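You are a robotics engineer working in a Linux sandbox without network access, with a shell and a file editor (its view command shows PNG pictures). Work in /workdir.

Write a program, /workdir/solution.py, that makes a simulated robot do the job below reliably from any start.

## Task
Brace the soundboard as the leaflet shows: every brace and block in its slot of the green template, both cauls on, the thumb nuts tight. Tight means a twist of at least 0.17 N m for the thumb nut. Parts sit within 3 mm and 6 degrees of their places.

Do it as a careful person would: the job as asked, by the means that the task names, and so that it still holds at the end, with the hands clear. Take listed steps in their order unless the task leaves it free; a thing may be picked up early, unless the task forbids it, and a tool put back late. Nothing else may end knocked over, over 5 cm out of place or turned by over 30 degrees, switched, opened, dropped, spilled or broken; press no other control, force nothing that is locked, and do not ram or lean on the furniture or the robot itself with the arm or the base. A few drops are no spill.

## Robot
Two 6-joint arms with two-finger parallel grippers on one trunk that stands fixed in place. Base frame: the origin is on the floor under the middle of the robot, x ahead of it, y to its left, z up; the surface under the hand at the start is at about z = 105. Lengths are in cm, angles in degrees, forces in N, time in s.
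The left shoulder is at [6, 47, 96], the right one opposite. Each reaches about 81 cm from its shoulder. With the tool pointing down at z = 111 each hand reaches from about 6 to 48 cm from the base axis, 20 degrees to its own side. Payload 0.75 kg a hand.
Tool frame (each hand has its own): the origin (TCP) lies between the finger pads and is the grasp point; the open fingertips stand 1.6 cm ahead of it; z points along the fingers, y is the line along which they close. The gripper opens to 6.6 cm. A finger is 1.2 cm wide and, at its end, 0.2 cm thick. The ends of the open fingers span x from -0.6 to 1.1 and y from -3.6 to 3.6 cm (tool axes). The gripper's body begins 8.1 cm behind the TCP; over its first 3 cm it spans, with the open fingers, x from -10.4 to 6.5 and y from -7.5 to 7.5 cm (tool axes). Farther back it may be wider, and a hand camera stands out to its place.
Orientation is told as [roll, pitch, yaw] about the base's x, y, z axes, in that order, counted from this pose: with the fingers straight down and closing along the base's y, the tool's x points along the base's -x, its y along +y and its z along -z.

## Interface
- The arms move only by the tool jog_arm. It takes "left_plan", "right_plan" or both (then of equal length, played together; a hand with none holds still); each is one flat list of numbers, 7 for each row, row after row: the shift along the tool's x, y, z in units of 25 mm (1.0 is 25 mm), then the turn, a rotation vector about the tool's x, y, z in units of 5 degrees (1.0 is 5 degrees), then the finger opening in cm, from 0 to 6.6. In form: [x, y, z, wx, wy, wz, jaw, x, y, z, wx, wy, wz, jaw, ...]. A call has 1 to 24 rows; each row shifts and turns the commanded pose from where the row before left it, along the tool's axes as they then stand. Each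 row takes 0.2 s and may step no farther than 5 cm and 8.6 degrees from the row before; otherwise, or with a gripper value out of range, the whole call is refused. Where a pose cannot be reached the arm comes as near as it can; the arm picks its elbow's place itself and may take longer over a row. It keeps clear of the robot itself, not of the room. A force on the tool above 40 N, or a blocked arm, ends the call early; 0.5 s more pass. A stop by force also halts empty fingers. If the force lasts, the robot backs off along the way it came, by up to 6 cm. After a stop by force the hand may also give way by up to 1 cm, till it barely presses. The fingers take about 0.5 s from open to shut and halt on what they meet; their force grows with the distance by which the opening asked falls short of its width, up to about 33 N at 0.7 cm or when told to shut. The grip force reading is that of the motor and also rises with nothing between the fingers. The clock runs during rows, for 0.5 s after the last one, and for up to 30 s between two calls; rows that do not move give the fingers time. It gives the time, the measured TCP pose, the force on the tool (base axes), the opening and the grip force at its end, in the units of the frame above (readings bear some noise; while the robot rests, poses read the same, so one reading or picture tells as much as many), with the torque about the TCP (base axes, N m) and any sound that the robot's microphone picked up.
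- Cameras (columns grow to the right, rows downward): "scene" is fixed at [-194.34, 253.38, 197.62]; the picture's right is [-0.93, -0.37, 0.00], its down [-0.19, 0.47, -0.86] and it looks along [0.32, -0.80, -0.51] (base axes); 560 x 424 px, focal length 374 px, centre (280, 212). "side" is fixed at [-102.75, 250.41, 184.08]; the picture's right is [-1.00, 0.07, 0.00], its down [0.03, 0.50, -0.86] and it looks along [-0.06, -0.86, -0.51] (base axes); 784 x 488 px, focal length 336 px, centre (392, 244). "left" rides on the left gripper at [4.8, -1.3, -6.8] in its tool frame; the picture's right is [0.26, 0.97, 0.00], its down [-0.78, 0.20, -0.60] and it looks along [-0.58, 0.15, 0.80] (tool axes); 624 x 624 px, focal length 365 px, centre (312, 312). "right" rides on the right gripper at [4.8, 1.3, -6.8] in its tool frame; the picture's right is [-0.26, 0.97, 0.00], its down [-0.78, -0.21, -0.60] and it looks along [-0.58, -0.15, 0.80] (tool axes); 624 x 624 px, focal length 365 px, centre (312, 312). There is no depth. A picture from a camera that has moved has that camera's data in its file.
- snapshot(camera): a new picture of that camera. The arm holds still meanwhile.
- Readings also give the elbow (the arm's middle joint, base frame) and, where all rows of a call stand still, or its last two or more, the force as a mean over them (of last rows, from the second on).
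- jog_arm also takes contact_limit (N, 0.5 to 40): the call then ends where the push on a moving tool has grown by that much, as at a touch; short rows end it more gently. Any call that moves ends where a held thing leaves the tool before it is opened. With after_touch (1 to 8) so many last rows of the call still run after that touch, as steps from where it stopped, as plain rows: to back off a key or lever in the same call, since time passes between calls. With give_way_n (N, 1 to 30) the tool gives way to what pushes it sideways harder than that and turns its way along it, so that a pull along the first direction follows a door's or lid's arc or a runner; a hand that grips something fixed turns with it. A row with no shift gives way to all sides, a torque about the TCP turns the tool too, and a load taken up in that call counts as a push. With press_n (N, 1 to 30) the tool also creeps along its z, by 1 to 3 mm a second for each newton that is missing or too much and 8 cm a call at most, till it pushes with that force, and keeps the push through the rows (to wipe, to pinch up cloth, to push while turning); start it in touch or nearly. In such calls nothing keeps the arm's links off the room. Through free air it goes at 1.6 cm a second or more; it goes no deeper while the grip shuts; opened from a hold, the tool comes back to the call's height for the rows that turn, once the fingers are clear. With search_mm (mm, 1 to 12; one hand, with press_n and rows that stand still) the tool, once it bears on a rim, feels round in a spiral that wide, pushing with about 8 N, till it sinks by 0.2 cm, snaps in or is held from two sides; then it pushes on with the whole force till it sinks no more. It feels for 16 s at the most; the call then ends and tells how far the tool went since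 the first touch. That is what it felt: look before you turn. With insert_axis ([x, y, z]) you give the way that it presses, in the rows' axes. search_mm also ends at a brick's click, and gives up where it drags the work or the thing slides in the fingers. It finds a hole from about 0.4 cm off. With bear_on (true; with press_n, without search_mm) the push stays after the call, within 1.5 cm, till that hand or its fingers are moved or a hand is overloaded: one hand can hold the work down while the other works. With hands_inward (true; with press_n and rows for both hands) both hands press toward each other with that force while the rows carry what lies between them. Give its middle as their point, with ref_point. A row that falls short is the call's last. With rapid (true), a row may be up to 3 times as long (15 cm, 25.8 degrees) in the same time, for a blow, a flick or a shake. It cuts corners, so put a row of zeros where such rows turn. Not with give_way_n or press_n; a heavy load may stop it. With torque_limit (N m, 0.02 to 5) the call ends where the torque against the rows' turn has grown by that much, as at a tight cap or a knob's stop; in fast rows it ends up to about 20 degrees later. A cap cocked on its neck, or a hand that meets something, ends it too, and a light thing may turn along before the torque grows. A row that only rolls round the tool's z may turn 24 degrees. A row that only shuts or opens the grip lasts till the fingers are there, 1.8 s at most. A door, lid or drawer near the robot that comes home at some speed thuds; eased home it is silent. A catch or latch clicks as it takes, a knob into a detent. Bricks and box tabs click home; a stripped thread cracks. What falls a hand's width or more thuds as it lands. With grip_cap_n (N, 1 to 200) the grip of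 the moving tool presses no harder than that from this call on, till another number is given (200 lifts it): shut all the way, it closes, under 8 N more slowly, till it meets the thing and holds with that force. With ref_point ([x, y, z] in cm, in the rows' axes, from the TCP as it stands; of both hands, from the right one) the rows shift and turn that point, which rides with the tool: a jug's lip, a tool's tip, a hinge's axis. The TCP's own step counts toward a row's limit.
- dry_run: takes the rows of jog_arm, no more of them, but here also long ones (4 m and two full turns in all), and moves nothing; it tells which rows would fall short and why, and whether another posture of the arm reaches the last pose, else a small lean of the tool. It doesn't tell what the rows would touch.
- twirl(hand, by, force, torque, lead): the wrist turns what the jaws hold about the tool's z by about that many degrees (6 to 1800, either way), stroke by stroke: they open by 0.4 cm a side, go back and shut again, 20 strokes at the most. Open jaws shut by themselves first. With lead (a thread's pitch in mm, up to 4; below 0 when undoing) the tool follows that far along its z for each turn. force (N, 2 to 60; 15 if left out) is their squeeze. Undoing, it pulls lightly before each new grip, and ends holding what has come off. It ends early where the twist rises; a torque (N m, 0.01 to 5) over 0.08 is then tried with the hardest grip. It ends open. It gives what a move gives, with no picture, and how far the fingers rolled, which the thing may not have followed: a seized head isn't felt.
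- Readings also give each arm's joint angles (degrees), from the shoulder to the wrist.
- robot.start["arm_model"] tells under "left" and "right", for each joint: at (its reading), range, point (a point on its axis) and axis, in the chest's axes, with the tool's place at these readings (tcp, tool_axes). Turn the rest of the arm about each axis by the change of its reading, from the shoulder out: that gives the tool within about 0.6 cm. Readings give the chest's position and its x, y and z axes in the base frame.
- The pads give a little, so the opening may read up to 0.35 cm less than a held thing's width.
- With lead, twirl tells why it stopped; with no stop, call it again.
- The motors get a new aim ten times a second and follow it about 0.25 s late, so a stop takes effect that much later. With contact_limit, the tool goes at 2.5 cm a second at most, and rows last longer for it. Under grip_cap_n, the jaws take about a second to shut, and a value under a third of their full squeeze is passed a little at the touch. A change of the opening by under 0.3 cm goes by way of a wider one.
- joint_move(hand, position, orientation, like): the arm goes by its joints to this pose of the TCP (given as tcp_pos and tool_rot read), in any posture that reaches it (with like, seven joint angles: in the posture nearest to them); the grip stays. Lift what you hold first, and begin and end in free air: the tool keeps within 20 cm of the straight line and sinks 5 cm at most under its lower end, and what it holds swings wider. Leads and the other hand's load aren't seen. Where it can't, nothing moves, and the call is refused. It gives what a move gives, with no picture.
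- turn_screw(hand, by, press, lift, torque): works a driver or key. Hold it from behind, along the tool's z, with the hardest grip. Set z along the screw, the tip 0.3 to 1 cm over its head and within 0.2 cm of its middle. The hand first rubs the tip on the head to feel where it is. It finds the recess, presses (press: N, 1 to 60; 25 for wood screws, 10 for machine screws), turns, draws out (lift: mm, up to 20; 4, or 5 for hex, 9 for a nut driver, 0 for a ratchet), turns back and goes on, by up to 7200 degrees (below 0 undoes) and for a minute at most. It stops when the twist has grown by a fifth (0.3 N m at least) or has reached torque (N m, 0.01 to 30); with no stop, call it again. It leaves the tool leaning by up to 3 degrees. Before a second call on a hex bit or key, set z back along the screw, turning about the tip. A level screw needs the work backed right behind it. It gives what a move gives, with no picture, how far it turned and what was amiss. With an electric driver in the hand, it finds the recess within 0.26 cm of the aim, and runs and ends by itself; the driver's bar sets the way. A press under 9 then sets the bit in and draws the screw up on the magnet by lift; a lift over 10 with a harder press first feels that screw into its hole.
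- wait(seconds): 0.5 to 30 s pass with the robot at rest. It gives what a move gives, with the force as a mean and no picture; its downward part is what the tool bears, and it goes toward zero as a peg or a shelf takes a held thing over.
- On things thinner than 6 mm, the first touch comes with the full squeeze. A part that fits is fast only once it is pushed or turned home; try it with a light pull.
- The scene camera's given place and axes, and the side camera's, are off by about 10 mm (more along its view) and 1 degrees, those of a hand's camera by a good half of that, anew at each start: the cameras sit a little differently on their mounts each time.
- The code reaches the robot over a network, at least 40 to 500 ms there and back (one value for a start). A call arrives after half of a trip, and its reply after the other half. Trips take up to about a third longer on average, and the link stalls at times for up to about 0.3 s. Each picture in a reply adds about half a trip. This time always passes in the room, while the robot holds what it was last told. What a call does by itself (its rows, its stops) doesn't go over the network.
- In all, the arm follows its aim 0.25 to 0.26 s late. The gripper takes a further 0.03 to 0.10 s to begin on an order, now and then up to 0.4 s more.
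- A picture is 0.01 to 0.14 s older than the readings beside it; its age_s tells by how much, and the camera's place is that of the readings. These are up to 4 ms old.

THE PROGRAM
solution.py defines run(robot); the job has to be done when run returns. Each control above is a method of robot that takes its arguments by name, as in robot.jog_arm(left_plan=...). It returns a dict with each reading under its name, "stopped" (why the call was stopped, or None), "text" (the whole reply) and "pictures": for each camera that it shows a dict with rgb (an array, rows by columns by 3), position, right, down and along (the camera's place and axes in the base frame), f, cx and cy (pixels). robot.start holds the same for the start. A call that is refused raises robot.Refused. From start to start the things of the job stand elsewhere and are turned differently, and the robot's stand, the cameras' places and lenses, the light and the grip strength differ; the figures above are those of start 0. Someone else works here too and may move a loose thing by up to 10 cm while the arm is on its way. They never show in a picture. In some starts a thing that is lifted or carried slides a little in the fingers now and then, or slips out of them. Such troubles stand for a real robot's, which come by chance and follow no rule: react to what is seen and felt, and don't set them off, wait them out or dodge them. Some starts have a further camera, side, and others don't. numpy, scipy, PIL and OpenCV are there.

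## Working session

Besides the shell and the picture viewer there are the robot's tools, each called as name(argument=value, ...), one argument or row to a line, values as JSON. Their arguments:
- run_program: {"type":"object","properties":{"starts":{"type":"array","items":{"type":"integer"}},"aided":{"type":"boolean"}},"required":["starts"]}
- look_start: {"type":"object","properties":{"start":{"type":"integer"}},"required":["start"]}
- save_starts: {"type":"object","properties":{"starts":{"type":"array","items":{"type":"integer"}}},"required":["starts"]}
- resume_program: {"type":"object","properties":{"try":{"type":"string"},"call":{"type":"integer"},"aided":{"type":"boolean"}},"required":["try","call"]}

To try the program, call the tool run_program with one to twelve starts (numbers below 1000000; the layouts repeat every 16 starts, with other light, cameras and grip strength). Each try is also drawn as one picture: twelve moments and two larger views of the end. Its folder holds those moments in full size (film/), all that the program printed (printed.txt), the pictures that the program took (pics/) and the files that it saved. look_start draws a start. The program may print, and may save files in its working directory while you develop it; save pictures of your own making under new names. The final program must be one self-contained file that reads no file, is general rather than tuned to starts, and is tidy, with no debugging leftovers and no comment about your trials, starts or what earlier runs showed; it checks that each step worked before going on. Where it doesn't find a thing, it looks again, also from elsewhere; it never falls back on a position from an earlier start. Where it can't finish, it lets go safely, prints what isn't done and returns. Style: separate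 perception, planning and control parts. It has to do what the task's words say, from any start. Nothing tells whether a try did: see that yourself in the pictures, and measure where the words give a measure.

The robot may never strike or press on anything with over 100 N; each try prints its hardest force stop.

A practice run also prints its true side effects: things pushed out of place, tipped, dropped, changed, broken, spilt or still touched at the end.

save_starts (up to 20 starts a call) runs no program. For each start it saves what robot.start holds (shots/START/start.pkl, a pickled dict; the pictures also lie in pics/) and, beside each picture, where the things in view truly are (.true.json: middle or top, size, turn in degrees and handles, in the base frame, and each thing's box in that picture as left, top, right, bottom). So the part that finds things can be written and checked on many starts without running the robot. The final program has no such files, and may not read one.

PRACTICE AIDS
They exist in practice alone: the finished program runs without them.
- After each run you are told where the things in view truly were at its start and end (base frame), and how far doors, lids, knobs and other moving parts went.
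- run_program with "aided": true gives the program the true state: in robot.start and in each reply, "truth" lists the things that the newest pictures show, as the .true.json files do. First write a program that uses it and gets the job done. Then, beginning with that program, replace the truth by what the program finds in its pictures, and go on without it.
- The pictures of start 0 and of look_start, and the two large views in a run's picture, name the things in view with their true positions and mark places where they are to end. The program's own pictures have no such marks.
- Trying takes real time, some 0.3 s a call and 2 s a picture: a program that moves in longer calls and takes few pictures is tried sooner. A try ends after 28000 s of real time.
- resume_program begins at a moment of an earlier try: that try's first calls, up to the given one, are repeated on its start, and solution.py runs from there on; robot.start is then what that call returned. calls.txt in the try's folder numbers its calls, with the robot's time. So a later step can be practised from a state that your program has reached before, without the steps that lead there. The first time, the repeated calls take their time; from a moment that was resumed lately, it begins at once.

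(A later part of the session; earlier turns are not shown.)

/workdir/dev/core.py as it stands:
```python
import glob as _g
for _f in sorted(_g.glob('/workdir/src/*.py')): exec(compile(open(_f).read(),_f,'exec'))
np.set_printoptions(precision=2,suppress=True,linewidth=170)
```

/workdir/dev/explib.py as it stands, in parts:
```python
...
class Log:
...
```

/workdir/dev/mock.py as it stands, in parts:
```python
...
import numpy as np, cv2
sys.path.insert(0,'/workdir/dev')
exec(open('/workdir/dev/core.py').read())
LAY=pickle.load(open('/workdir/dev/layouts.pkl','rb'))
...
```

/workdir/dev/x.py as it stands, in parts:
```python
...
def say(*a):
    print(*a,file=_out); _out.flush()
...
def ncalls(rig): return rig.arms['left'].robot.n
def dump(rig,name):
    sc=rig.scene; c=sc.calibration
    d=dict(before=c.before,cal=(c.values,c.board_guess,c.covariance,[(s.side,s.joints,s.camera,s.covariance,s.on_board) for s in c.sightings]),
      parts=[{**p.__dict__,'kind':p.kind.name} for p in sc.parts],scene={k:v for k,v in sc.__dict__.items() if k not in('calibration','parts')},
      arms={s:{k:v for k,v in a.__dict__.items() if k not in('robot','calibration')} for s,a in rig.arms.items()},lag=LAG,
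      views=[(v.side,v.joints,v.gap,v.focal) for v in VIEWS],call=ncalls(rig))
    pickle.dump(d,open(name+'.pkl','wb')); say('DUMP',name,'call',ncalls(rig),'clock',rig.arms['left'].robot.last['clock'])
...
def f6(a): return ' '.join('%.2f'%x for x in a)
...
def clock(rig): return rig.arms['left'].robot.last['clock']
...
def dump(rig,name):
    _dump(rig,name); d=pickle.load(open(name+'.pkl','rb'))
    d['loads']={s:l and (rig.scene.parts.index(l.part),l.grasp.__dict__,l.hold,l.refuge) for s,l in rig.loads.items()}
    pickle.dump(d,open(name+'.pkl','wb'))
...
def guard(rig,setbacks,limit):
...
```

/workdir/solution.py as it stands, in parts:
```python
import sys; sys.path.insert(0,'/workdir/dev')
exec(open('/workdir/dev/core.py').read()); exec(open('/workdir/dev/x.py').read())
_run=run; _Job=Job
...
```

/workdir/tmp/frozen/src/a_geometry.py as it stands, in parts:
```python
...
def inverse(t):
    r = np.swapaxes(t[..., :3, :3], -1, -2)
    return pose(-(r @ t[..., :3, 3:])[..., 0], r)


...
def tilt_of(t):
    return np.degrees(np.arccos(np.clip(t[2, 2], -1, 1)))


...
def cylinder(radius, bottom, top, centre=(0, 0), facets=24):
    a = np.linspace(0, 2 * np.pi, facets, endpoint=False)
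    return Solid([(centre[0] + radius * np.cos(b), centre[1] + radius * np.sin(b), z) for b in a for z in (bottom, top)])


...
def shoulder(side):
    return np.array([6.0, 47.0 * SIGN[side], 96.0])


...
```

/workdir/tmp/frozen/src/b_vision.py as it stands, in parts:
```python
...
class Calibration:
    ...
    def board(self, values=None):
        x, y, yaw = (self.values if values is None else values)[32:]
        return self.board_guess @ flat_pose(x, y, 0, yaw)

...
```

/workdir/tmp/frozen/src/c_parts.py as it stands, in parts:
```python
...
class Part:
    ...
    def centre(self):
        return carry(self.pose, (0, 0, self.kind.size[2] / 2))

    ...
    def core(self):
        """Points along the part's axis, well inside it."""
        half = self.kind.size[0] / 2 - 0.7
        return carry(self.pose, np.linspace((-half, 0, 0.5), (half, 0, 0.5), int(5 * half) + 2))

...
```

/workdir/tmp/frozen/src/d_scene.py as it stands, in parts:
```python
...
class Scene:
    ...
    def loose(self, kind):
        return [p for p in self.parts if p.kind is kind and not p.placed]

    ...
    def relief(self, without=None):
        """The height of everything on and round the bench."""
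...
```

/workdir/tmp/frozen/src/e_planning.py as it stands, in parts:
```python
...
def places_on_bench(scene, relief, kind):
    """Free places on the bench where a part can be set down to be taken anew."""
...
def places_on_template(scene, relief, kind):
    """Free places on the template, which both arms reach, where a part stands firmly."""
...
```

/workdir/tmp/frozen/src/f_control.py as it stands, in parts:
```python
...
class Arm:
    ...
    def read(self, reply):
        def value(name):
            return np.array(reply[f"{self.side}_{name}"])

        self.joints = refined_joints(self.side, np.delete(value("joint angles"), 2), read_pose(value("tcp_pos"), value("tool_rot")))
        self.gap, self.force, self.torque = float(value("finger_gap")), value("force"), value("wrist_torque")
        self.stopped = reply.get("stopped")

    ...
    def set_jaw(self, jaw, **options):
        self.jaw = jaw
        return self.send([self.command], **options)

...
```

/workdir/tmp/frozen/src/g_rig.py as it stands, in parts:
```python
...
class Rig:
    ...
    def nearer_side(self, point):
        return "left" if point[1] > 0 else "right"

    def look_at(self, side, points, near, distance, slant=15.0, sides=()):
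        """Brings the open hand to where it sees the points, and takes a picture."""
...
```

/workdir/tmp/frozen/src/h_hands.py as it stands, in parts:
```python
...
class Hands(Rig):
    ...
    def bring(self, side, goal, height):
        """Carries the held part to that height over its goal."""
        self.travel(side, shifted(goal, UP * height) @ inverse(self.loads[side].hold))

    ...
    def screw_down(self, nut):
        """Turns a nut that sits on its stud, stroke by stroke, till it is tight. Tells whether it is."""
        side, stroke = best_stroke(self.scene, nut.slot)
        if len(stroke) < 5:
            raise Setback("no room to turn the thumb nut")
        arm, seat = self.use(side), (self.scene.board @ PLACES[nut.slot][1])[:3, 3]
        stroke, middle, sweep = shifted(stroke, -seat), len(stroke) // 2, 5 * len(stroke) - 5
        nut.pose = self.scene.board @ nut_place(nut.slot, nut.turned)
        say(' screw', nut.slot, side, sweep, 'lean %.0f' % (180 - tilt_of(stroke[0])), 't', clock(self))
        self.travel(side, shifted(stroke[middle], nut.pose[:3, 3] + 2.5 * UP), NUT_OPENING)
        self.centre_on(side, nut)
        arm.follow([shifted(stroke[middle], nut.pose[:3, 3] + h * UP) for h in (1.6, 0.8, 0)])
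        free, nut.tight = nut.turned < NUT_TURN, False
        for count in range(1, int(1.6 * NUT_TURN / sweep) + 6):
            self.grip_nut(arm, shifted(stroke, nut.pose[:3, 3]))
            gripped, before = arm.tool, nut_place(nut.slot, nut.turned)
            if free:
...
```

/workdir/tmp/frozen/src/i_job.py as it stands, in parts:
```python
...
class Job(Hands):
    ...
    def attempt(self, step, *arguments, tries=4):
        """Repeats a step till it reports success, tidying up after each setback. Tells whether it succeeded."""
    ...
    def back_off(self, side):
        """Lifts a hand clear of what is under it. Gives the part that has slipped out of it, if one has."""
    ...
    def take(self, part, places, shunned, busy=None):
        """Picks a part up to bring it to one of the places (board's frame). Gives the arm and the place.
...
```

```bash
cd /workdir && cat src/e_planning.py
```

```text
# ======================================================================================
# Planning: grasps, viewpoints and routes
# ======================================================================================

HAND_SOLIDS = [box((-3.3, 3.6), (-7.5, 7.5), (-13, -8.1)), box((3.0, 6.5), (-3.3, 3.3), (-10.5, -6.6)),
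               box((-10.4, -3), (-4, 4), (-14, -8.1)), box((-4, 4), (-4, 4), (-24, -13))]
LEAST_SPARE, WORKING_SPARE, STROKE_SPARE = 0.8, 1.1, 1.6
GOOD_STROKE = 11        # poses, 5 degrees apart
CARRY_COST = 3.0
NUT_GAP, NUT_OPENING = 2.38, 4.0
ARM_STIFFNESS = 7.0     # upward, in N for a cm
MARGIN_LOW, MARGIN_HIGH = np.array([5, 5, 3, 5, 5, 10]), np.array([5, 0.5, 5, 5, 4, 10])
WEDGE_SKIN = np.vstack([skin(FINGER_WEDGE, 0.45), skin(FINGER_ROOT, 1.5)])
BODY_SKIN = np.vstack([skin(s, 1.8) for s in HAND_SOLIDS])


def finger_skin(gap):
    return np.vstack([(WEDGE_SKIN + (0, gap / 2, 0)) * (1, s, 1) for s in (1, -1)])


def in_range(joints):
    return ((joints > JOINT_LOW + MARGIN_LOW) & (joints < JOINT_HIGH - MARGIN_HIGH)).all(axis=-1)


def spare_reach(calibration, side, tools):
    """How much farther the wrist could reach at these poses; below zero where they are out of range."""
    joints, spare = calibration.joints_for(side, tools)
    return np.where(in_range(joints), spare, -1.0)


def hand_is_clear(relief, tool, gaps, margin=0.1):
    """Whether the fingers, at each of these openings, and the hand's body touch nothing."""
    return (all(relief.headroom(carry(tool, finger_skin(gap)), relief.close) > margin for gap in gaps)
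            and relief.headroom(carry(tool, BODY_SKIN), relief.wide) > 0.3)


@dataclass(eq=False)
class Grasp:
    """The tool's pose in the part's frame before and after the fingers shut, and the part's width between them.

    The two differ where the hand comes in aslant, to reach farther, and the fingers turn the part square.
    """
    tool: np.ndarray
    held: np.ndarray
    width: float
    opening: float
    slant: float
    cost: float


def pinch(point, yaw, lean, roll=0.0):
    """The tool pose that puts the middle of the fingertips on a point."""
    tool = pose(rotation=rot(2, yaw) @ rot(0, roll)) @ tool_pose((0, 0, 0), 0, lean)
    return shifted(tool, np.asarray(point) - carry(tool, (PAD_X, 0, TIP_Z)))


def nut_pinch(yaw, lean):
    return pose(rotation=rot(2, yaw)) @ pinch((0, 0, 1.05), 0, lean) @ pose((0, 0, 0.5))


def grasps_of(kind):
    length, width, _ = kind.size
    if kind is NUT:
        return [Grasp(nut_pinch(yaw, lean), nut_pinch(yaw, lean), width, width + 1.2, 0, (lean / 30) ** 2)
                for yaw in range(0, 360, 15) for lean in range(0, 61, 5)]
    rolls = {"brace": (0, -12, 12, -22, 22, -30, 30, -36, 36), "block": (0, -12, 12, -22, 22), "caul": (0,)}[kind.family]
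    if kind.family == "block":
        spots = [(0, foot, yaw) for foot in (1.1, 2.6, 4.4) for yaw in (0, 90, 180, 270)]
        spots += [(u, 4.4, yaw) for u, yaw in ((-1.2, 0), (1.2, 180))]
    else:
        offsets = [u for u in np.arange(-9, 9.1, 1.5) if abs(u) <= 0.3 * length - 1 or not u]
        spots = [(u, 0.4 if kind is CAUL else 0.68, yaw) for u in offsets for yaw in (0, 180)
                 if not kind.notch or abs(u - kind.notch) > 1.9]
    first_touch = kind.notch if kind is UPPER_CROSS else 0
    grasps = []
    slants = [(roll, 0) for roll in rolls] + [(0, twist) for twist in (-12, 12, -22, 22) if kind.family == "block"]
    for (u, foot, yaw), lean, (roll, twist) in itertools.product(spots, range(-25, 76, 5), slants):
        if lean > 55 + 4 * foot or (roll and (lean < 0 or lean % 10 or np.hypot(lean, roll) > 56)) or (twist and lean < 45):
            continue
        span = length if yaw % 180 else width
        point = (u, 0, foot + 0.49 * abs(np.sin(np.radians(lean))) + 0.004 * abs(roll))
        cost = ((lean / (30 if lean > 0 else 15)) ** 2 + ((u - first_touch) / 4) ** 2 + 0.7 * bool(yaw % 180) + 0.4 * foot
                + (2 + ((roll + twist) / 15) ** 2) * bool(roll + twist))
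        opening = min(span + 1.2 + 0.07 * abs(twist), 6.6)
        grasps.append(Grasp(pinch(point, yaw + twist, lean, roll), pinch(point, yaw, lean), span, opening, roll + twist, cost))
    return grasps


GRASPS = {kind: grasps_of(kind) for kind in KINDS}
COLLAR_GRASPS = [Grasp(pinch((0, 0, 0.86 + 0.5 * np.sin(np.radians(lean))), yaw, lean), None, 1.5, 3.2, 0, (lean / 30) ** 2)
                 for yaw in range(-90, 91, 15) for lean in range(0, 46, 5)]
END_GRASPS = [Grasp(tool, tool, LOWER_CROSS.size[1], LOWER_CROSS.size[1] + 1.2, 0, (lean / 30) ** 2)
              for u, yaw, lean in itertools.product((-12, -10.5), (0, 180), range(0, 56, 5))
              for tool in [pinch((u, 0, 0.62 + 0.49 * np.sin(np.radians(lean))), yaw, lean)]]


def ways_to_lie(number):
    """The poses, in the board's frame, in which a part is right in this place."""
    kind, place = PLACES[number]
    return place @ pose(rotation=rot(2, np.arange(0, 360, 360 if kind.notch else 15 if kind is NUT else 180)))


def posture_costs(calibration, side, tools):
    """How awkward it is to work at these poses; infinite where they are out of reach."""
    joints, spare = calibration.joints_for(side, tools)
    costs = 2.0 / np.maximum(spare, 0.1) + (joints[..., 5] / 150) ** 4 + (joints[..., 3] / 70) ** 2
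    return np.where((spare > WORKING_SPARE) & in_range(joints), costs, np.inf)


def places_on_bench(scene, relief, kind):
    """Free places on the bench where a part can be set down to be taken anew."""
    low, high = scene.bench_limits()
    places = np.array(list(itertools.product(np.arange(low[0] + 6, 16, 6), np.arange(low[1] + 8, high[1] - 6, 6), [TABLE_Z],
                                             range(0, 360 if kind.notch else 180, 30))))
    poses = scene.home @ pose(places[:, :3], rot(2, places[:, 3]))
    points = carry_all(poses, PART_SKIN[kind])
    free = (relief.wide[grid_cells(points)].max(axis=1) < TABLE_Z + 0.1) & (scene.bare[grid_cells(points)].mean(axis=1) > 0.8)
    return poses[free & (carry_all(inverse(scene.home), points)[..., :2] > low + 3).all(axis=(1, 2))]


def places_on_template(scene, relief, kind):
    """Free places on the template, which both arms reach, where a part stands firmly."""
    places = np.array(list(itertools.product(np.arange(-12, 12.1, 1.5), np.arange(-18, 18.1, 1.5), [TEMPLATE_Z],
                                             range(0, 360 if kind.notch else 180, 15))))
    local = pose(places[:, :3], rot(2, places[:, 3]))
    length, width, _ = kind.size
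    feet = np.array([[(x * length * along, y * (width / 2 + out), 0) for along in np.linspace(0.2, 0.45, 6) for out in (-0.15, 0.2)]
                     for x, y in itertools.product((1, -1), repeat=2)])
    green = on_green(carry_all(local[:, None], feet)).reshape(len(local), 4, 6, 2).all(axis=3)
    poses = scene.board @ local[(green.mean(axis=2) > 0.4).all(axis=1)]
    poses = poses[relief.snug[grid_cells(carry_all(poses, PART_SKIN[kind]))].max(axis=1, initial=0) < TEMPLATE_Z + 0.1]
    return poses[np.random.default_rng(0).permutation(len(poses))[:200]]


@dataclass
class Carry:
    """One arm takes a part with this grasp and sets it down at this pose."""
    side: str
    grasp: Grasp
    goal: np.ndarray


def plan_carries(scene, part, goals, shunned=(), busy=None):
    """The easiest series of up to three carries that brings a part to one of the goals, and its cost.

    The shunned grasps, pairs of side and grasp, are avoided for the first carry. The busy arm doesn't make the last.
    """
    relief = scene.relief(part)
    direct = search_carries(scene, relief, part, goals, np.zeros((0, 4, 4)), shunned, busy)
    if direct[1] < 2 * CARRY_COST + 2:
        return direct
    rests = np.concatenate([places_on_bench(scene, relief, part.kind), places_on_template(scene, relief, part.kind)])
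    return min(direct, search_carries(scene, relief, part, goals, rests, shunned, busy), key=lambda plan: plan[1])


def search_carries(scene, relief, part, goals, rests, shunned, busy):
    grasps = GRASPS[part.kind]
    nodes = np.concatenate([[part.pose], goals, rests])
    first_rest = 1 + len(goals)
    square = np.flatnonzero([not g.slant for g in grasps])
    tools, helds, own = (np.array([getattr(g, name) for g in grasps]) for name in ("tool", "held", "cost"))
    shapes, shape_of = np.unique(helds.round(6), axis=0, return_inverse=True)
    put = np.array([posture_costs(scene.calibration, side, nodes[:, None] @ shapes)[:, shape_of.ravel()] for side in SIDES])
    take = np.full_like(put, np.inf)
    take[:, first_rest:, square] = put[:, first_rest:, square]
    take[:, 0] = [posture_costs(scene.calibration, side, part.pose @ tools) for side in SIDES]
    take += own + CARRY_COST
    put[:, 0] = np.inf
    put[:, 1:first_rest] += np.where([bool(g.slant) for g in grasps], np.inf, 0)
    put[[side == busy for side in SIDES], 1:first_rest] = np.inf
    for side, grasp in shunned:
        take[SIDES.index(side), 0, grasps.index(grasp)] += 3
    checked = set()
    for _ in range(300):
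        cost, path = cheapest_path(take, put, first_rest)
        if path is None:
            break
        blocked = False
        for s, g, start, end in path:
            for table, node, tool in ((take, start, grasps[g].tool), (put, end, grasps[g].held)):
                if (id(table), node, g) not in checked:
                    checked.add((id(table), node, g))
                    if not hand_is_clear(relief, nodes[node] @ tool, (grasps[g].width + 0.4, grasps[g].opening)):
                        table[:, node, g], blocked = np.inf, True
        if not blocked:
            return [Carry(SIDES[s], grasps[g], nodes[end]) for s, g, _, end in path], cost
    return None, np.inf


def cheapest_path(take, put, first_rest):
    """From node 0 to a goal, given the costs (side, node, grasp) of taking and putting. Steps are (side, grasp, from, to)."""
    reached = np.r_[0.0, np.full(take.shape[1] - 1, np.inf)]
    layers, best = [], (np.inf, None)
    for _ in range(3):
        holding = take + reached[:, None]
        origin = holding.argmin(axis=1)
        total = put + holding.min(axis=1)[:, None]
        total = np.moveaxis(total, 1, 0).reshape(len(reached), -1)
        layers.append((origin, total.argmin(axis=1)))
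        reached = total.min(axis=1)
        node = 1 + reached[1:first_rest].argmin()
        if reached[node] < best[0]:
            best = reached[node], []
            for origin, choice in layers[::-1]:
                s, g = divmod(choice[node], take.shape[2])
                best[1].insert(0, (s, g, origin[s, g], node))
                node = origin[s, g]
        if best[0] < (len(layers) + 1) * (CARRY_COST + 0.5):
            break
    return best


def plan_steadying(scene, side, part, others):
    """The grasp by which an arm best holds the seated lower cross brace at its long end, clear of the other arm."""
    relief, tools = scene.relief(part), part.pose @ np.array([g.tool for g in END_GRASPS])
    costs = posture_costs(scene.calibration, side, tools) + [g.cost for g in END_GRASPS]
    room = np.min([s.clearance(carry_all(tools, BODY_SKIN)).min(axis=1) for s in others], axis=0)
    costs += np.where(room > 1.5, np.maximum(5 - room, 0), np.inf)
    for n in np.argsort(costs):
        if np.isfinite(costs[n]) and hand_is_clear(relief, tools[n], (END_GRASPS[n].width + 0.4, END_GRASPS[n].opening)):
            return END_GRASPS[n]
    return None


def touch_way(top):
    """Poses and pushes, in a place's frame, that set a part down there from that height."""
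    heights = np.r_[np.linspace(top, -0.1, 4), np.full(3, -0.1)]
    return pose(heights[:, None] * UP), np.array([0, 0, 0, 0, 1.5, 3.5, 3.5])[:, None] * -UP


def sway_way(ledge, top, along, across, twist, sink):
    """Poses and pushes that lower a part onto a ledge, swaying it along, across and round so that it finds its way in.

    They begin that far over the ledge. From the depth of sink on, the part is pushed instead of being aimed lower.
    """
    depth = np.r_[np.arange(-top, 0.4, 0.0225), 0.55, 0.6, 0.6]
    rows = np.arange(1, len(depth) + 1)[:, None]
    swing = np.sin(2 * np.pi * rows / (9, 4, 6.5)) * np.clip((len(depth) - 2 - rows) / 4, 0, 1)
    down = ARM_STIFFNESS * np.maximum(depth - sink, 0)
    poses = pose(np.c_[swing[:, :2] * (along, across), ledge - np.minimum(depth, sink)], rot(2, twist * swing[:, 2]))
    return poses, np.c_[0.4 * np.minimum(down, 2)[:, None] * swing[:, :2], -down]


def circling_way(height, down, sideways, twist):
    """Poses and pushes that press a part down while pushing it round in circles, which eases it past friction."""
    beat = 2 * np.pi * np.arange(1, 17) / 8
    size = np.r_[0.3, 0.7, np.ones(11), 0.6, 0, 0]
    poses = pose(UP * height, rot(2, twist * size * np.cos(beat)))
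    return poses, np.c_[sideways * size * np.cos(beat), sideways * size * np.sin(beat), np.full(16, -down)]


def plan_stroke(calibration, relief, side, seat):
    """The widest clockwise sweep by which a hand can turn a nut on this seat: tool poses, 5 degrees apart."""
    outward = seat - shoulder(side)
    yaws = np.degrees(np.arctan2(outward[1], outward[0])) + np.arange(140, -141, -5)
    best = np.zeros((0, 4, 4))
    for lean in range(0, 56, 5):
        tools = shifted(nut_pinch(yaws, lean), seat)
        joints, spare = calibration.joints_for(side, shifted(tools, 0.5 * UP))
        good = (spare > STROKE_SPARE) & in_range(joints) & (joints[:, 4] > 22)
        good[good] = [hand_is_clear(relief, tool, (2.5, NUT_OPENING), 0.05) for tool in tools[good]]
        edges = np.flatnonzero(np.diff(np.r_[0, good, 0]))
        for first, last in zip(edges[::2], edges[1::2]):
            if last - first > 1.1 * len(best):
                best = tools[first:last]
    return best


def plan_handle(scene, shift):
    """The arm, the handle (board's frame), the grasp and the upward force that best slide the board so.

    The handle is a caul, before that a cross brace, and at first a stud's collar.
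    A board that has turned is pushed off its middle, which turns it back.
    """
    placed = [p for p in scene.parts if p.placed]
    parts = [p for p in placed if p.kind is CAUL] or [p for p in placed if p.kind.notch]
    handles = [(inverse(scene.board) @ p.pose, p, [g for g in GRASPS[p.kind] if not g.slant]) for p in parts]
    handles += [(flat_pose(x, y, BOARD_Z, 0), None, COLLAR_GRASPS) for x, y in STUDS if not parts]
    askew = np.radians(yaw_of(inverse(scene.home) @ scene.board))
    righting = -askew * (FOOT_X ** 2 + FOOT_Y ** 2) / max(np.linalg.norm(shift), 8)
    options = []
    for (handle, part, grasps), side in itertools.product(handles, SIDES):
        relief, tools = scene.relief(part), scene.board @ handle @ np.array([g.tool for g in grasps])
        lever = np.cross(tools[:, :3, 3] - scene.board[:3, 3], unit(shift))[:, 2]
        rock = 1.5 * unit((tools[:, :3, 3] - shoulder(side)) * (1, 1, 0))
        costs = sum(posture_costs(scene.calibration, side, shifted(tools, share * shift + rock)) for share in (0, 1.05))
        costs += np.abs(lever - righting) / 2 + [g.cost for g in grasps]
        if part is None:
            costs[np.abs(tools[:, :3, 1] @ unit(shift)) < 0.8] = np.inf
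        clear = (n for n in np.argsort(costs)[:40]
                 if np.isfinite(costs[n]) and hand_is_clear(relief, tools[n], (grasps[n].width + 0.8, grasps[n].opening)))
        lift = -2.0 if part and part.kind.notch else 3.0
        options += [(costs[n], side, handle, grasps[n], lift) for n in itertools.islice(clear, 1)]
    return min(options, key=lambda option: option[0])[1:] if options else None


def best_stroke(scene, number):
    """The arm that turns the nut in a place by the widest stroke, and that stroke."""
    seat, relief = carry(scene.board, PLACES[number][1][:3, 3]), scene.relief(scene.occupant(number))
    return max(((side, plan_stroke(scene.calibration, relief, side, seat)) for side in SIDES), key=lambda option: len(option[1]))


def can_fill(scene, number):
    """Whether a part can be brought to a place, as far as is known."""
    parts, goals = scene.loose(PLACES[number][0]), scene.board @ ways_to_lie(number)
    return bool(scene.occupant(number)) or not parts or any(plan_carries(scene, p, goals)[0] for p in parts)


def ease_at(scene, number):
    """How well an arm can work at a place; from 1 up, well enough."""
    kind = PLACES[number][0]
    if kind is NUT:
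        ease = len(best_stroke(scene, number)[1]) / GOOD_STROKE
    else:
        holds = np.array([g.held for g in GRASPS[kind] if not g.slant and tilt_of(g.held) > 129])
        tools = scene.board @ ways_to_lie(number)[:, None] @ holds
        ease = max(spare_reach(scene.calibration, side, tools).max() for side in SIDES) / (WORKING_SPARE + 0.3)
    return ease if ease > 0.4 and can_fill(scene, number) else 0


def plan_berth(scene, number):
    """The point to which the board has to be slid sideways for an arm to fill a place; None if it can stay."""
    best = ease_at(scene, number), None
    if best[0] >= 1:
        return None
    low, high = scene.bench_limits()
    berths = []
    for distance in np.r_[-60:0:3, 3:61:3]:
        board = shifted(scene.board, distance * scene.home[:3, 1])
        sideways = carry(inverse(scene.home) @ board, BOARD_SOLID.corners)[:, 1]
        if sideways.min() > low[1] + 3 and sideways.max() < high[1] - 1:
            berths.append((abs(distance) + 12 * len(scene.obstacles(board[:3, 3])), board))
    for _, board in sorted(berths, key=lambda berth: berth[0]):
        best = max(best, (ease_at(scene.imagined(board), number), board[:3, 3]), key=lambda option: option[0])
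        if best[0] > 1.2:
            break
    return best[1]


def arm_solids(calibration, side, joints):
    """An arm's hand and links, coarsely."""
    tool = calibration.tool(side, joints)
    elbow, wrist, _ = arm_chain(side, joints)
    cube = box((-4.5, 4.5), (-4.5, 4.5), (-4.5, 4.5)).corners
    return ([s.moved(tool) for s in HAND_SOLIDS + [box((-2, 3.6), (-6, 6), (-8.1, 1.6))]]
            + [Solid(np.vstack([cube + a, cube + b])) for a, b in ((elbow, wrist), (shoulder(side), elbow))])


def within_reach(calibration, side, tools):
    """The poses, each drawn in towards the shoulder and kept within the joints' ranges."""
    tools = np.array(tools)
    for _ in range(4):
        lack = np.maximum(LEAST_SPARE + 0.3 - calibration.joints_for(side, tools)[1], 0)
        inward = unit((shoulder(side) - tools[..., :3, 3] + HAND * tools[..., :3, 2]) * (1, 1, 0))
        tools = shifted(tools, inward * lack[..., None])
    return calibration.tool(side, np.clip(calibration.joints_for(side, tools)[0], JOINT_LOW + MARGIN_LOW + 0.1, JOINT_HIGH - MARGIN_HIGH - 0.1))


def straight(a, b, shift=3.0, angle=6.0):
    """Poses along the straight way from a to b, without a."""
    step = difference(a, b)
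    count = int(max(1, np.ceil(np.linalg.norm(step[:3]) / shift), np.ceil(np.linalg.norm(step[3:]) / angle)))
    return blend(a, b, np.arange(1, count + 1) / count)


def plan_route(calibration, side, start, goal, points, relief, others):
    """Poses that take the tool up, across as low as is safe, and down to the goal; None if no way is clear.

    The points (tool axes) are those of the hand and of what it holds. The arm sinks more promptly than it swings,
    so the steeper the way across, the more room it needs.
    """
    for lift in (0, 2, 4, 6, 9, 13, 18, 24):
        level = min(start[2, 3], goal[2, 3]) + lift
        ends = [shifted(t, UP * max(0, level - t[2, 3])) for t in (start, goal)]
        ends = [e if e[2, 3] == t[2, 3] else within_reach(calibration, side, e) for e, t in zip(ends, (start, goal))]
        joints = [calibration.joints_for(side, t)[0] for t in ends]
        share = np.linspace(0, 1, 61)
        across = calibration.tool(side, joints[0] + share[:, None] * (joints[1] - joints[0]))
        floor = ends[0][2, 3] + share * (ends[1][2, 3] - ends[0][2, 3])
        across[1:-1] = within_reach(calibration, side, shifted(across, UP * (floor - across[:, 2, 3])[:, None]))[1:-1]
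        swept = carry_all(across, points)
        steps = difference(across[:-1], across[1:])
        effort = np.maximum(np.linalg.norm(steps[:, :3], axis=1) / 3.6, np.linalg.norm(steps[:, 3:], axis=1) / 6.8)
        effort = np.concatenate([[0], np.cumsum(effort)])
        early = np.interp(effort + 1.2 * (effort[-1] > 1.5), effort, floor) - floor
        swept[..., 2] += np.minimum(early, 0)[:, None]
        if relief.headroom(swept, relief.roomy).min() < 1.2 or spare_reach(calibration, side, across[1:]).min() < 0:
            continue
        if any(solid.clearance(swept[::3, ::4]).min() < 2.0 for solid in others):
            continue
        picks = np.searchsorted(effort, np.linspace(0, effort[-1] - 1e-9, int(effort[-1]) + 2)[1:])
        rise = list(straight(start, ends[0])) if ends[0][2, 3] > start[2, 3] else []
        fall = [ends[1], *straight(ends[1], goal)] if ends[1][2, 3] > goal[2, 3] else []
        return rise + list(across[np.unique(np.r_[picks, 60])]) + fall
    return None


def plan_detour(calibration, side, start, goal, *surroundings):
    """The same by way of a pose nearer to the shoulder, where there is more room to turn."""
    for end, back in itertools.product((start, goal), (10, 20)):
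        inward = unit((shoulder(side) - end[:3, 3]) * (1, 1, 0))
        via = within_reach(calibration, side, shifted(end, back * inward + UP * max(0, 96 - end[2, 3])))
        legs = [plan_route(calibration, side, a, b, *surroundings) for a, b in ((start, via), (via, goal))]
        if all(legs):
            return legs[0] + legs[1]
    return None


def plan_looks(scene, side, points, near, distance, relief, others, slant=0.0, sides=()):
    """Tool poses from which the open hand's camera shows the points well, the best first.

    Wanted are a pose close to the given one, about that distance, a view about that far from the vertical,
    and, where directions are given, a view from well to one of those sides.
    """
    calibration = scene.calibration
    mount = calibration.mount(side)
    eye, middle = mount[:3, 3], points.mean(axis=0)
    heading = yaw_of(near @ pose(rotation=TOOL_DOWN))
    options = np.array(list(itertools.product(range(-90, 91, 15), range(-20, 41, 10), (8, 20, 32), (1, 1.3, 1.7, 2.2, 3))))
    yaw, lean, ahead, farther = options.T
    aim = unit(np.c_[-np.sin(np.radians(ahead)), -eye[1] / 12 + 0 * ahead, np.cos(np.radians(ahead))])
    tools = tool_pose(middle, heading + yaw, lean)
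    tools = tools @ pose(-eye - aim * (distance * farther)[:, None])
    cameras = tools @ mount
    local = carry_all(inverse(cameras), points)
    seen = (np.abs(local[..., :2]) < 0.8 * local[..., 2:]).all(axis=-1)
    in_tool = carry_all(inverse(tools), points)
    for finger in finger_solids(6.6) + finger_solids(6.6, FINGER_ROOT):
        seen &= ~finger.hides(eye, in_tool, 0.4)
    travel = difference(near, tools)
    steepness = np.degrees(np.arccos(unit(cameras[:, :3, 3] - middle)[:, 2]))
    costs = (12 * (1 - seen.mean(axis=1)) + 2 * np.log(farther) + ((steepness - slant) / 40) ** 2
             + np.linalg.norm(travel[:, :3], axis=1) / 40 + np.linalg.norm(travel[:, 3:], axis=1) / 60)
    if len(sides):
        costs += 10 * np.maximum(0.55 - (unit(cameras[:, :3, 3] - middle) @ np.transpose(sides)).max(axis=1), 0)
    costs[spare_reach(calibration, side, tools) < LEAST_SPARE + 0.3] = np.inf
    hand = np.vstack([BODY_SKIN, finger_skin(6.6)[::5]])
    blockers = [s for s in scene.solids() + others + [BOARD_SOLID.moved(scene.board)] if s.clearance(points).min() > 0.05]
    ranked = []
    for n in np.argsort(costs)[:120]:
        swept = carry(tools[n], hand)
        if np.isinf(costs[n]) or len(ranked) == 12:
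            break
        if relief.headroom(swept, relief.wide) > 1.5 and all(s.clearance(swept).min() > 3 for s in others):
            hidden = np.any([s.hides(cameras[n, :3, 3], points) for s in blockers], axis=0).mean() if blockers else 0
            ranked.append((costs[n] + 10 * hidden, n))
    return [tools[n] for _, n in sorted(ranked)]
```

```bash
cd /workdir && cat src/f_control.py; cat tmp/mockall.txt; grep -n "^def \|^class \|    def " src/b_vision.py; grep -n "^def \|^class " dev/x.py dev/rv.py
```

```text
# ======================================================================================
# Control: moving an arm whose joints sag and stick
# ======================================================================================

STIFFNESS = np.radians([43.0, 265, 227, 10.4, 37, 10.4])     # of the joints, in N m for a degree


class Setback(Exception):
    """A step didn't work; the caller looks again and retries."""


class Lost(Setback):
    """A part isn't where it was thought to be."""

    def __init__(self, part):
        super().__init__(f"the {part.kind.name} isn't where it was")
        self.part = part


def read_pose(position, angles):
    roll, pitch, yaw = angles
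    return pose(position, rot(2, yaw) @ rot(1, pitch) @ rot(0, roll) @ TOOL_DOWN)


def pose_angles(t):
    return Rotation.from_matrix(t[:3, :3] @ TOOL_DOWN).as_euler("xyz", degrees=True).tolist()


def refined_joints(side, joints, tool):
    """The coarse joint readings, corrected to give the finely read pose."""
    weight = np.array([1 / 0.01] * 3 + [1 / 0.06] * 3)
    slope = jacobian(side, joints) * weight[:, None]
    miss = difference(forward(side, joints), tool) * weight
    return joints + np.linalg.solve(slope.T @ slope + np.eye(6) / 0.3 ** 2, slope.T @ miss)


class Arm:
    """One arm, moved through true tool poses.

    A joint rests behind its command by an amount that depends on the way it last turned; each command is led by that.
    """

    def __init__(self, robot, side, calibration):
        self.robot, self.side, self.calibration = robot, side, calibration
        self.read(robot.start)
        self.command = forward(side, self.joints)
        self.command_known = False
        self.aim = self.joints
        self.rising = np.zeros(6, bool)
        self.trim = np.zeros(6)
        self.jaw = 6.6
        self.stopped = None

    def read(self, reply):
        def value(name):
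            return np.array(reply[f"{self.side}_{name}"])

        self.joints = refined_joints(self.side, np.delete(value("joint angles"), 2), read_pose(value("tcp_pos"), value("tool_rot")))
        self.gap, self.force, self.torque = float(value("finger_gap")), value("force"), value("wrist_torque")
        self.stopped = reply.get("stopped")

    @property
    def tool(self):
        return self.calibration.tool(self.side, self.joints)

    def lag(self, joints):
        """By how much each joint comes to rest above its command."""
        _, wrist, tool = arm_chain(self.side, joints)
        outward = (wrist - shoulder(self.side)) * (1, 1, 0)
        reach, overhang = np.linalg.norm(outward), unit(outward) @ tool[:3, 2]
        rising = np.array([-0.17, 0.3, 0.02 + 0.5 * overhang, -0.13, -0.22, -0.17])
        falling = np.array([0.1, 0.3 + 0.034 * reach, 0.82 + 0.75 * overhang, 0.17, 0.12, 0.13])
        return np.where(self.rising, rising, falling) + self.trim

    def strain(self, joints, force):
        """How far the joints' commands must lie beyond their places for the fingertips to push with this force."""
        force = force @ self.calibration.tool(self.side, joints)[:3, :3]
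        work = np.r_[force, np.radians(np.cross((PAD_X, 0, TIP_Z), force))] @ jacobian(self.side, joints)
        return np.degrees(work / 100) / STIFFNESS

    def follow(self, tools, jaw=None, jaw_first=False, in_touch=False, pushes=None, **options):
        """Moves through the poses, one to a row, pushing with a force for each. Tells whether it got to the end."""
        self.jaw = self.jaw if jaw is None else jaw
        self.aim = self.aim if in_touch else self.joints
        commands = [self.command] if jaw_first else []
        for n, joints in enumerate(self.calibration.joints_for(self.side, np.array(tools))[0]):
            if pushes is not None:
                joints = joints + self.strain(joints, pushes[n])
            change = joints - self.aim
            self.rising = np.where(np.abs(change) > 0.01, change > 0, self.rising)
            self.aim = joints
            commands.append(forward(self.side, np.clip(joints - self.lag(joints), JOINT_LOW + 1, JOINT_HIGH - (1, 0.3, 1, 1, 2, 1))))
        return self.send(commands, **options)

    def send(self, commands, **options):
        """Plays the commanded poses, in as many calls as it takes."""
        commands = list(commands)
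        while commands:
            rows = []
            while commands and len(rows) < 24:
                steps = straight(self.command, commands[0], 4.9, 25.0 if options.get("rapid") else 8.5)
                step = difference(self.command, steps[0])
                rows.append([*(step[:3] / 2.5), *(step[3:] / 5), self.jaw])
                self.command = steps[0]
                commands = commands[len(steps) == 1:]
            reply = self.robot.jog_arm(**{f"{self.side}_plan": np.ravel(rows).tolist()}, **options)
            self.read(reply)
            if self.stopped or "out of reach" in reply["text"]:
                self.aim, self.command, self.command_known = self.joints, forward(self.side, self.joints), False
            if self.stopped:
                return False
        return True

    def set_jaw(self, jaw, **options):
        self.jaw = jaw
        return self.send([self.command], **options)

    def anchor(self):
        """Makes the commanded pose known again. The hand has to be in free air."""
        astray = np.abs(self.joints - self.lag(self.joints) - backward(self.side, self.command)[0]) > (1, 2.2, 1.8, 1, 1, 1)
        if astray.any() or not self.command_known:
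            command = forward(self.side, self.joints - self.lag(self.joints))
            try:
                self.read(self.robot.joint_move(hand=self.side, position=command[:3, 3].tolist(),
                                                orientation=pose_angles(command), like=np.insert(self.joints, 2, 0).tolist()))
                self.command, self.command_known = command, True
            except self.robot.Refused:
                self.command_known = False

    def relax(self, down=0.0):
        """Takes all push but so much downward out of the command, so that the hand stays put when it lets go."""
        leads = []
        for rising in (True, False):
            self.rising = np.full(6, rising)
            leads.append(self.lag(self.joints))
        self.aim = self.joints
        return self.send([forward(self.side, self.joints - np.mean(leads, axis=0) + self.strain(self.joints, -down * UP))])

    def learn_lag(self, share):
        self.trim += share * np.clip(self.joints - self.aim, -0.5, 0.5)

    def settle(self, tool, within=0.15, tries=3):
        """Corrects the pose, in free air, till the TCP is that near."""
        for _ in range(tries):
            miss = difference(self.tool, tool)
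            if np.linalg.norm(miss[:3]) < within and np.linalg.norm(miss[3:]) < 4 * within:
                break
            self.learn_lag(0.5)
            self.follow([tool])

    def snapshot(self):
        picture = self.robot.snapshot(camera=self.side)["pictures"][self.side]
        axes = Rotation.from_matrix(np.array([picture["right"], picture["down"], picture["along"]]).T).as_matrix()
        tool = pose(np.array(picture["position"]), axes) @ inverse(camera_mount(self.side))
        self.joints = refined_joints(self.side, self.joints, tool)
        return View(self.side, picture, self.joints, self.gap)
7:class View:
10:    def __init__(self, side, picture, joints, gap):
20:    def locate(self, camera, mount):
29:    def project(self, points, camera=None):
34:    def rays(self, pixels, camera=None):
39:    def on_plane(self, pixels, height, camera=None):
44:    def in_frame(self, pixels, border=3):
47:    def sees(self, points, solids=(), margin=0.12):
55:    def finger_mask(self, margin=0.15, tips_only=False, cell=4):
62:    def channels(self, blur=0.0):
65:    def silhouette(self, solid):
75:    def green(self):
80:def sample(image, pixels):
86:def marked(mask, pixels):
90:def find_steps(image, pixels, normals, reach):
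104:def outline_points(view, corners, spacing, camera=None, wanted=None):
124:def robust_fit(misfit, start, scale, prior=None, rounds=4):
140:def prior_of(*spreads):
148:def outline_distance_map():
158:def green_patches(view):
171:def spot_board(view):
191:def align_outline(view, camera, prior):
203:    def misfit(step):
214:class Sighting:
223:def fit_camera(view, camera, edges, image, reaches, prior, least):
244:def sight_board(view, board, solids, filled, prior, rough=False):
255:    def edges(now):
275:def sight_fingers(view, mount, rough=False):
277:    def edges(now):
296:class Calibration:
306:    def __init__(self):
315:    def board_doubt(shift, angle):
318:    def loosen_board(self, shift, angle, guess=None):
326:    def errors(self, side, values=None):
330:    def board(self, values=None):
334:    def mount(self, side, values=None):
337:    def stand(self, values=None):
341:    def tool(self, side, joints, values=None):
345:    def camera(self, side, joints, values=None):
348:    def joints_for(self, side, tool):
354:    def camera_doubt(self, side, joints, shift=0.0, angle=0.0):
356:        def seen(values):
362:    def is_surprising(self, sighting):
367:    def add(self, sighting):
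377:        def misfit(values):
dev/x.py:5:def say(*a):
dev/x.py:9:def _s(self):
dev/x.py:14:def _sd(self,commands,**o):
dev/x.py:22:def ncalls(rig): return rig.arms['left'].robot.n
dev/x.py:23:def dump(rig,name):
dev/x.py:30:def restore_scene(sc,d):
dev/x.py:42:def restore(rig,f):
dev/x.py:48:def f6(a): return ' '.join('%.2f'%x for x in a)
dev/x.py:49:def slot_pose(sc,n):
dev/x.py:51:def orient(p):
dev/x.py:53:def truth(rig,part):
dev/x.py:57:def clock(rig): return rig.arms['left'].robot.last['clock']
dev/x.py:59:def dump(rig,name):
dev/x.py:63:def restore(rig,f):
dev/x.py:66:def gdesc(g):
dev/x.py:68:def _things(rig): return rig.arms['left'].robot.last.get('truth') or []
dev/x.py:69:def live(rig,part):
dev/x.py:73:def true_offset(rig,part):
dev/x.py:79:def board_truth(rig):
dev/x.py:82:def live(rig,part):
dev/x.py:88:def full(rig,name):
dev/x.py:91:def seen(rig,side,goal):
dev/x.py:95:class Abort(Exception): pass
dev/x.py:96:def guard(rig,setbacks,limit):
dev/rv.py:6:def run_views(d,pk,which=None):
dev/rv.py:17:def draw(v,kind,at,im=None,col=(255,0,0),k=1,**kw):
dev/rv.py:22:def crop(im,c,h,k=1):
dev/rv.py:26:def call_view(d,c,pk=None):
```

```bash
cd /workdir && sleep 120; cat tmp/mockall.txt; sed -n 1,30p dev/x.py; sed -n 57,65p dev/x.py; sed -n 95,110p dev/x.py
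```

```text
end 1719.4 19 4
mock 0 64s real clock 1719 unplaced [] nuts [2202, 2202, 2201, 2202] board [-2.8  0.3] []
end 2634.3 19 4
mock 1 124s real clock 2634 unplaced [] nuts [2201, 2202, 2197, 2202] board [-2.4 -0.4] []
"""experiment helpers, exec'd after core"""
import pickle,time,os
from explib import Log
_out=open('notes.txt','a')
def say(*a):
    print(*a,file=_out); _out.flush()
_snap=Arm.snapshot
VIEWS=[]
def _s(self):
    v=_snap(self); VIEWS.append(v); return v
Arm.snapshot=_s
_send=Arm.send
LAG=[]
def _sd(self,commands,**o):
    k=self.command_known; q0=self.joints
    r=_send(self,commands,**o)
    LAG.append((self.side,k and r,self.rising.copy(),q0,self.joints,backward(self.side,self.command)[0],self.aim,self.force,self.gap))
    if self.stopped: say('STOP',self.side,self.stopped)
    elif k and not self.command_known: say('SHORT',self.side,[l[:200] for l in self.robot.last['text'].split('\n') if 'reach' in l or 'touch' in l or 'press' in l or 'sank' in l])
    return r
Arm.send=_sd
def ncalls(rig): return rig.arms['left'].robot.n
def dump(rig,name):
    sc=rig.scene; c=sc.calibration
    d=dict(before=c.before,cal=(c.values,c.board_guess,c.covariance,[(s.side,s.joints,s.camera,s.covariance,s.on_board) for s in c.sightings]),
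      parts=[{**p.__dict__,'kind':p.kind.name} for p in sc.parts],scene={k:v for k,v in sc.__dict__.items() if k not in('calibration','parts')},
      arms={s:{k:v for k,v in a.__dict__.items() if k not in('robot','calibration')} for s,a in rig.arms.items()},lag=LAG,
      views=[(v.side,v.joints,v.gap,v.focal) for v in VIEWS],call=ncalls(rig))
    pickle.dump(d,open(name+'.pkl','wb')); say('DUMP',name,'call',ncalls(rig),'clock',rig.arms['left'].robot.last['clock'])
def restore_scene(sc,d):
def clock(rig): return rig.arms['left'].robot.last['clock']
_dump,_restore=dump,restore
def dump(rig,name):
    _dump(rig,name); d=pickle.load(open(name+'.pkl','rb'))
    d['loads']={s:l and (rig.scene.parts.index(l.part),l.grasp.__dict__,l.hold,l.refuge) for s,l in rig.loads.items()}
    pickle.dump(d,open(name+'.pkl','wb'))
def restore(rig,f):
    _restore(rig,f); d=pickle.load(open(f,'rb'))
    for s,l in d.get('loads',{}).items(): rig.loads[s]=l and Load(rig.scene.parts[l[0]],Grasp(*l[1].values()),l[2],l[-1])
class Abort(Exception): pass
def guard(rig,setbacks,limit):
    rec=rig.recover; n=[0]; look=rig.look
    def r(t):
        n[0]+=1; dump(rig,'s%d'%n[0])
        if n[0]>setbacks: raise Abort('too many setbacks')
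        return rec(t)
    def l(side):
        if clock(rig)>limit: raise Abort('clock')
        v=look(side); say('  pic',ncalls(rig)); return v
    rig.recover=r; rig.look=l
```

```bash
cd /workdir && cat > dev/sol_mix.py <<'E'
import sys; sys.path.insert(0,'/workdir/dev')
exec(open('/workdir/dev/core.py').read()); exec(open('/workdir/dev/x.py').read())
_run=run; _Job=Job
def drops(rig,seed):
    rng=np.random.default_rng(seed); sc=rig.scene
    rig.attempt(rig.take_stock); dump(rig,'survey')
    t0=clock(rig)
    kinds=[SHORT_BRACE,LONG_TONE_BAR,NUT,TAIL_BLOCK,FINGER_BRACE,SHOULDER_BAR,NECK_BLOCK,SHORT_TONE_BAR,SHORT_BRACE,NUT,CAUL]
    for n,kind in enumerate(kinds):
        if clock(rig)>t0+430: break
        try:
            part=min(sc.loose(kind),key=lambda p:np.linalg.norm(p.centre-shoulder(rig.nearer_side(p.centre))))
            rel=sc.relief(part)
            rests=places_on_template(sc,rel,kind) if (n+seed)%2 else places_on_bench(sc,rel,kind)
            rests=rests[(np.sign(rests[:,1,3])==np.sign(part.centre[1]))&(np.linalg.norm(rests[:,:2,3]-part.centre[:2],axis=1)>8)]
            rests=rests[rng.permutation(len(rests))[:25]]
            side,place=rig.take(part,inverse(sc.board)@rests,[])
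            if side is None: continue
            h=rng.uniform(4,10)
            rig.bring(side,sc.board@place,h); arm=rig.arms[side]
            at=part.centre*(1,1,0)+UP*81.5
            arm.set_jaw(4.0 if kind.family!='block' else 6.6); rig.loads[side]=None; sc.parts.remove(part)
            say('DROP',kind.name,'h %.1f'%h,'lean %.0f'%(180-tilt_of(arm.tool)),f6(at),'call',ncalls(rig),arm.robot.last['text'][-200:].replace('\n',' '))
            ring=at+cylinder(kind.size[0]/2+5,0,1,facets=8).corners[::2]
            for d,sl,sides in ((34,10,()),(20+.5*kind.size[0],35,[np.array([0,1.,0]),np.array([0,-1.,0])]),(20+.5*kind.size[0],35,[np.array([-1.,0,0])])):
                rig.look_at(side,ring,None,d,sl,sides)
            dump(rig,'d%d'%n)
        except (Setback,ValueError) as e:
            say('SETBACK',repr(e))
            for s in SIDES: rig.back_off(s); rig.loads[s]=None
def run(robot):
    global Job
    r=Log(robot); rig=_Job(r); guard(rig,7,3800); Job=lambda r: rig
    start=int((os.getcwd().split('start')+['0'])[1]) if 'DROP' not in os.environ else 1000
    try: drops(rig,start) if start>=1000 else _run(r)
    except Abort as e: say('FATAL',e); dump(rig,'fail'); print('FATAL',e)
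    print('end',clock(rig),len([p for p in rig.scene.parts if p.placed]),sum(p.tight for p in rig.scene.parts))
E
cp dev/sol_mix.py solution.py; grep -n "^class\|^def \|    def " dev/mock.py | head -50; DROP=1 timeout 300 python dev/mock.py 2 2>&1 | tail -3 | cut -c1-300; grep -h "DROP\|SETB" tmp/mock2/notes.txt | cut -c1-100; cat tmp/mockall.txt
```

```text
8:def faces(s):
22:class Refused(Exception): pass
23:class Mock:
25:    def __init__(s,lay,troubles=()):
35:    def truth(s):
37:    def reply(s,stopped=None,text=''):
43:    def support(s,p,T):
54:    def go(s,k,cmd,jaw,o):
93:    def drop(s,p,gently):
97:    def grasp(s,k,jaw):
112:    def jog_arm(s,left_plan=None,right_plan=None,**o):
125:    def joint_move(s,hand,position,orientation,like):
127:    def snapshot(s,camera):
130:        def at(z,B):
133:        def put(z,col,test): im[test(at(z,s.board))]=col
134:        def tex(P): I=np.clip((P+25)*40,0,1999).astype(int); return TEX[I[...,0],I[...,1]]
146:        def poly(c,col):
end 312.8 0 0
mock 2 31s real clock 313 unplaced ['lower cross brace', 'upper cross brace', 'long tone bar', 'short tone bar', 'shoulder bar', 'finger brace', 'short brace', 'short brace', 'finger brace', 'short brace', 'neck block', 'tail block', 'caul', 'caul', 'thumb nut', 'thumb nut', 'thumb nut', 'short brac
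DROP short brace h 5.1 lean 0 35.00 39.00 81.50 call 51 
DROP long tone bar h 4.8 lean 0 43.99 12.50 81.50 call 67 
DROP thumb nut h 7.0 lean 0 46.99 -51.00 81.50 call 84 
DROP tail block h 7.1 lean 5 45.50 -20.50 81.50 call 100 
DROP finger brace h 8.5 lean 0 34.98 51.00 81.50 call 117 
DROP shoulder bar h 8.5 lean 5 40.99 9.50 81.50 call 133 
DROP neck block h 6.2 lean 10 34.99 -45.01 81.50 call 150 
DROP short tone bar h 7.9 lean 0 42.49 14.00 81.50 call 167 
DROP short brace h 6.0 lean 0 34.99 27.00 81.50 call 183 
DROP thumb nut h 10.0 lean 0 42.48 -20.50 81.50 call 200 
DROP caul h 7.7 lean 5 53.00 -57.00 81.50 call 216 
end 1719.4 19 4
mock 0 64s real clock 1719 unplaced [] nuts [2202, 2202, 2201, 2202] board [-2.8  0.3] []
end 2634.3 19 4
mock 1 124s real clock 2634 unplaced [] nuts [2201, 2202, 2197, 2202] board [-2.4 -0.4] []
```

```bash
cd /workdir && sleep 60; cat tmp/mockall.txt | tail -4; tail -3 tmp/mock8/notes.txt | cut -c1-200
```

```text
end 2634.3 19 4
mock 1 124s real clock 2634 unplaced [] nuts [2201, 2202, 2197, 2202] board [-2.4 -0.4] []
end 1738.9 19 4
mock 8 77s real clock 1739 unplaced [] nuts [2202, 2202, 2201, 2202] board [-2.8  0.3] []
   drag 0.40 -0.27 1.95 0.21 0.0 2.08 [0 0 0] ([47.2, 7.8, 0.0], 0, 80)
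  board -0.03 -0.04 -0.01 -0.07 0.03 0.02 rough
  pic 927
```

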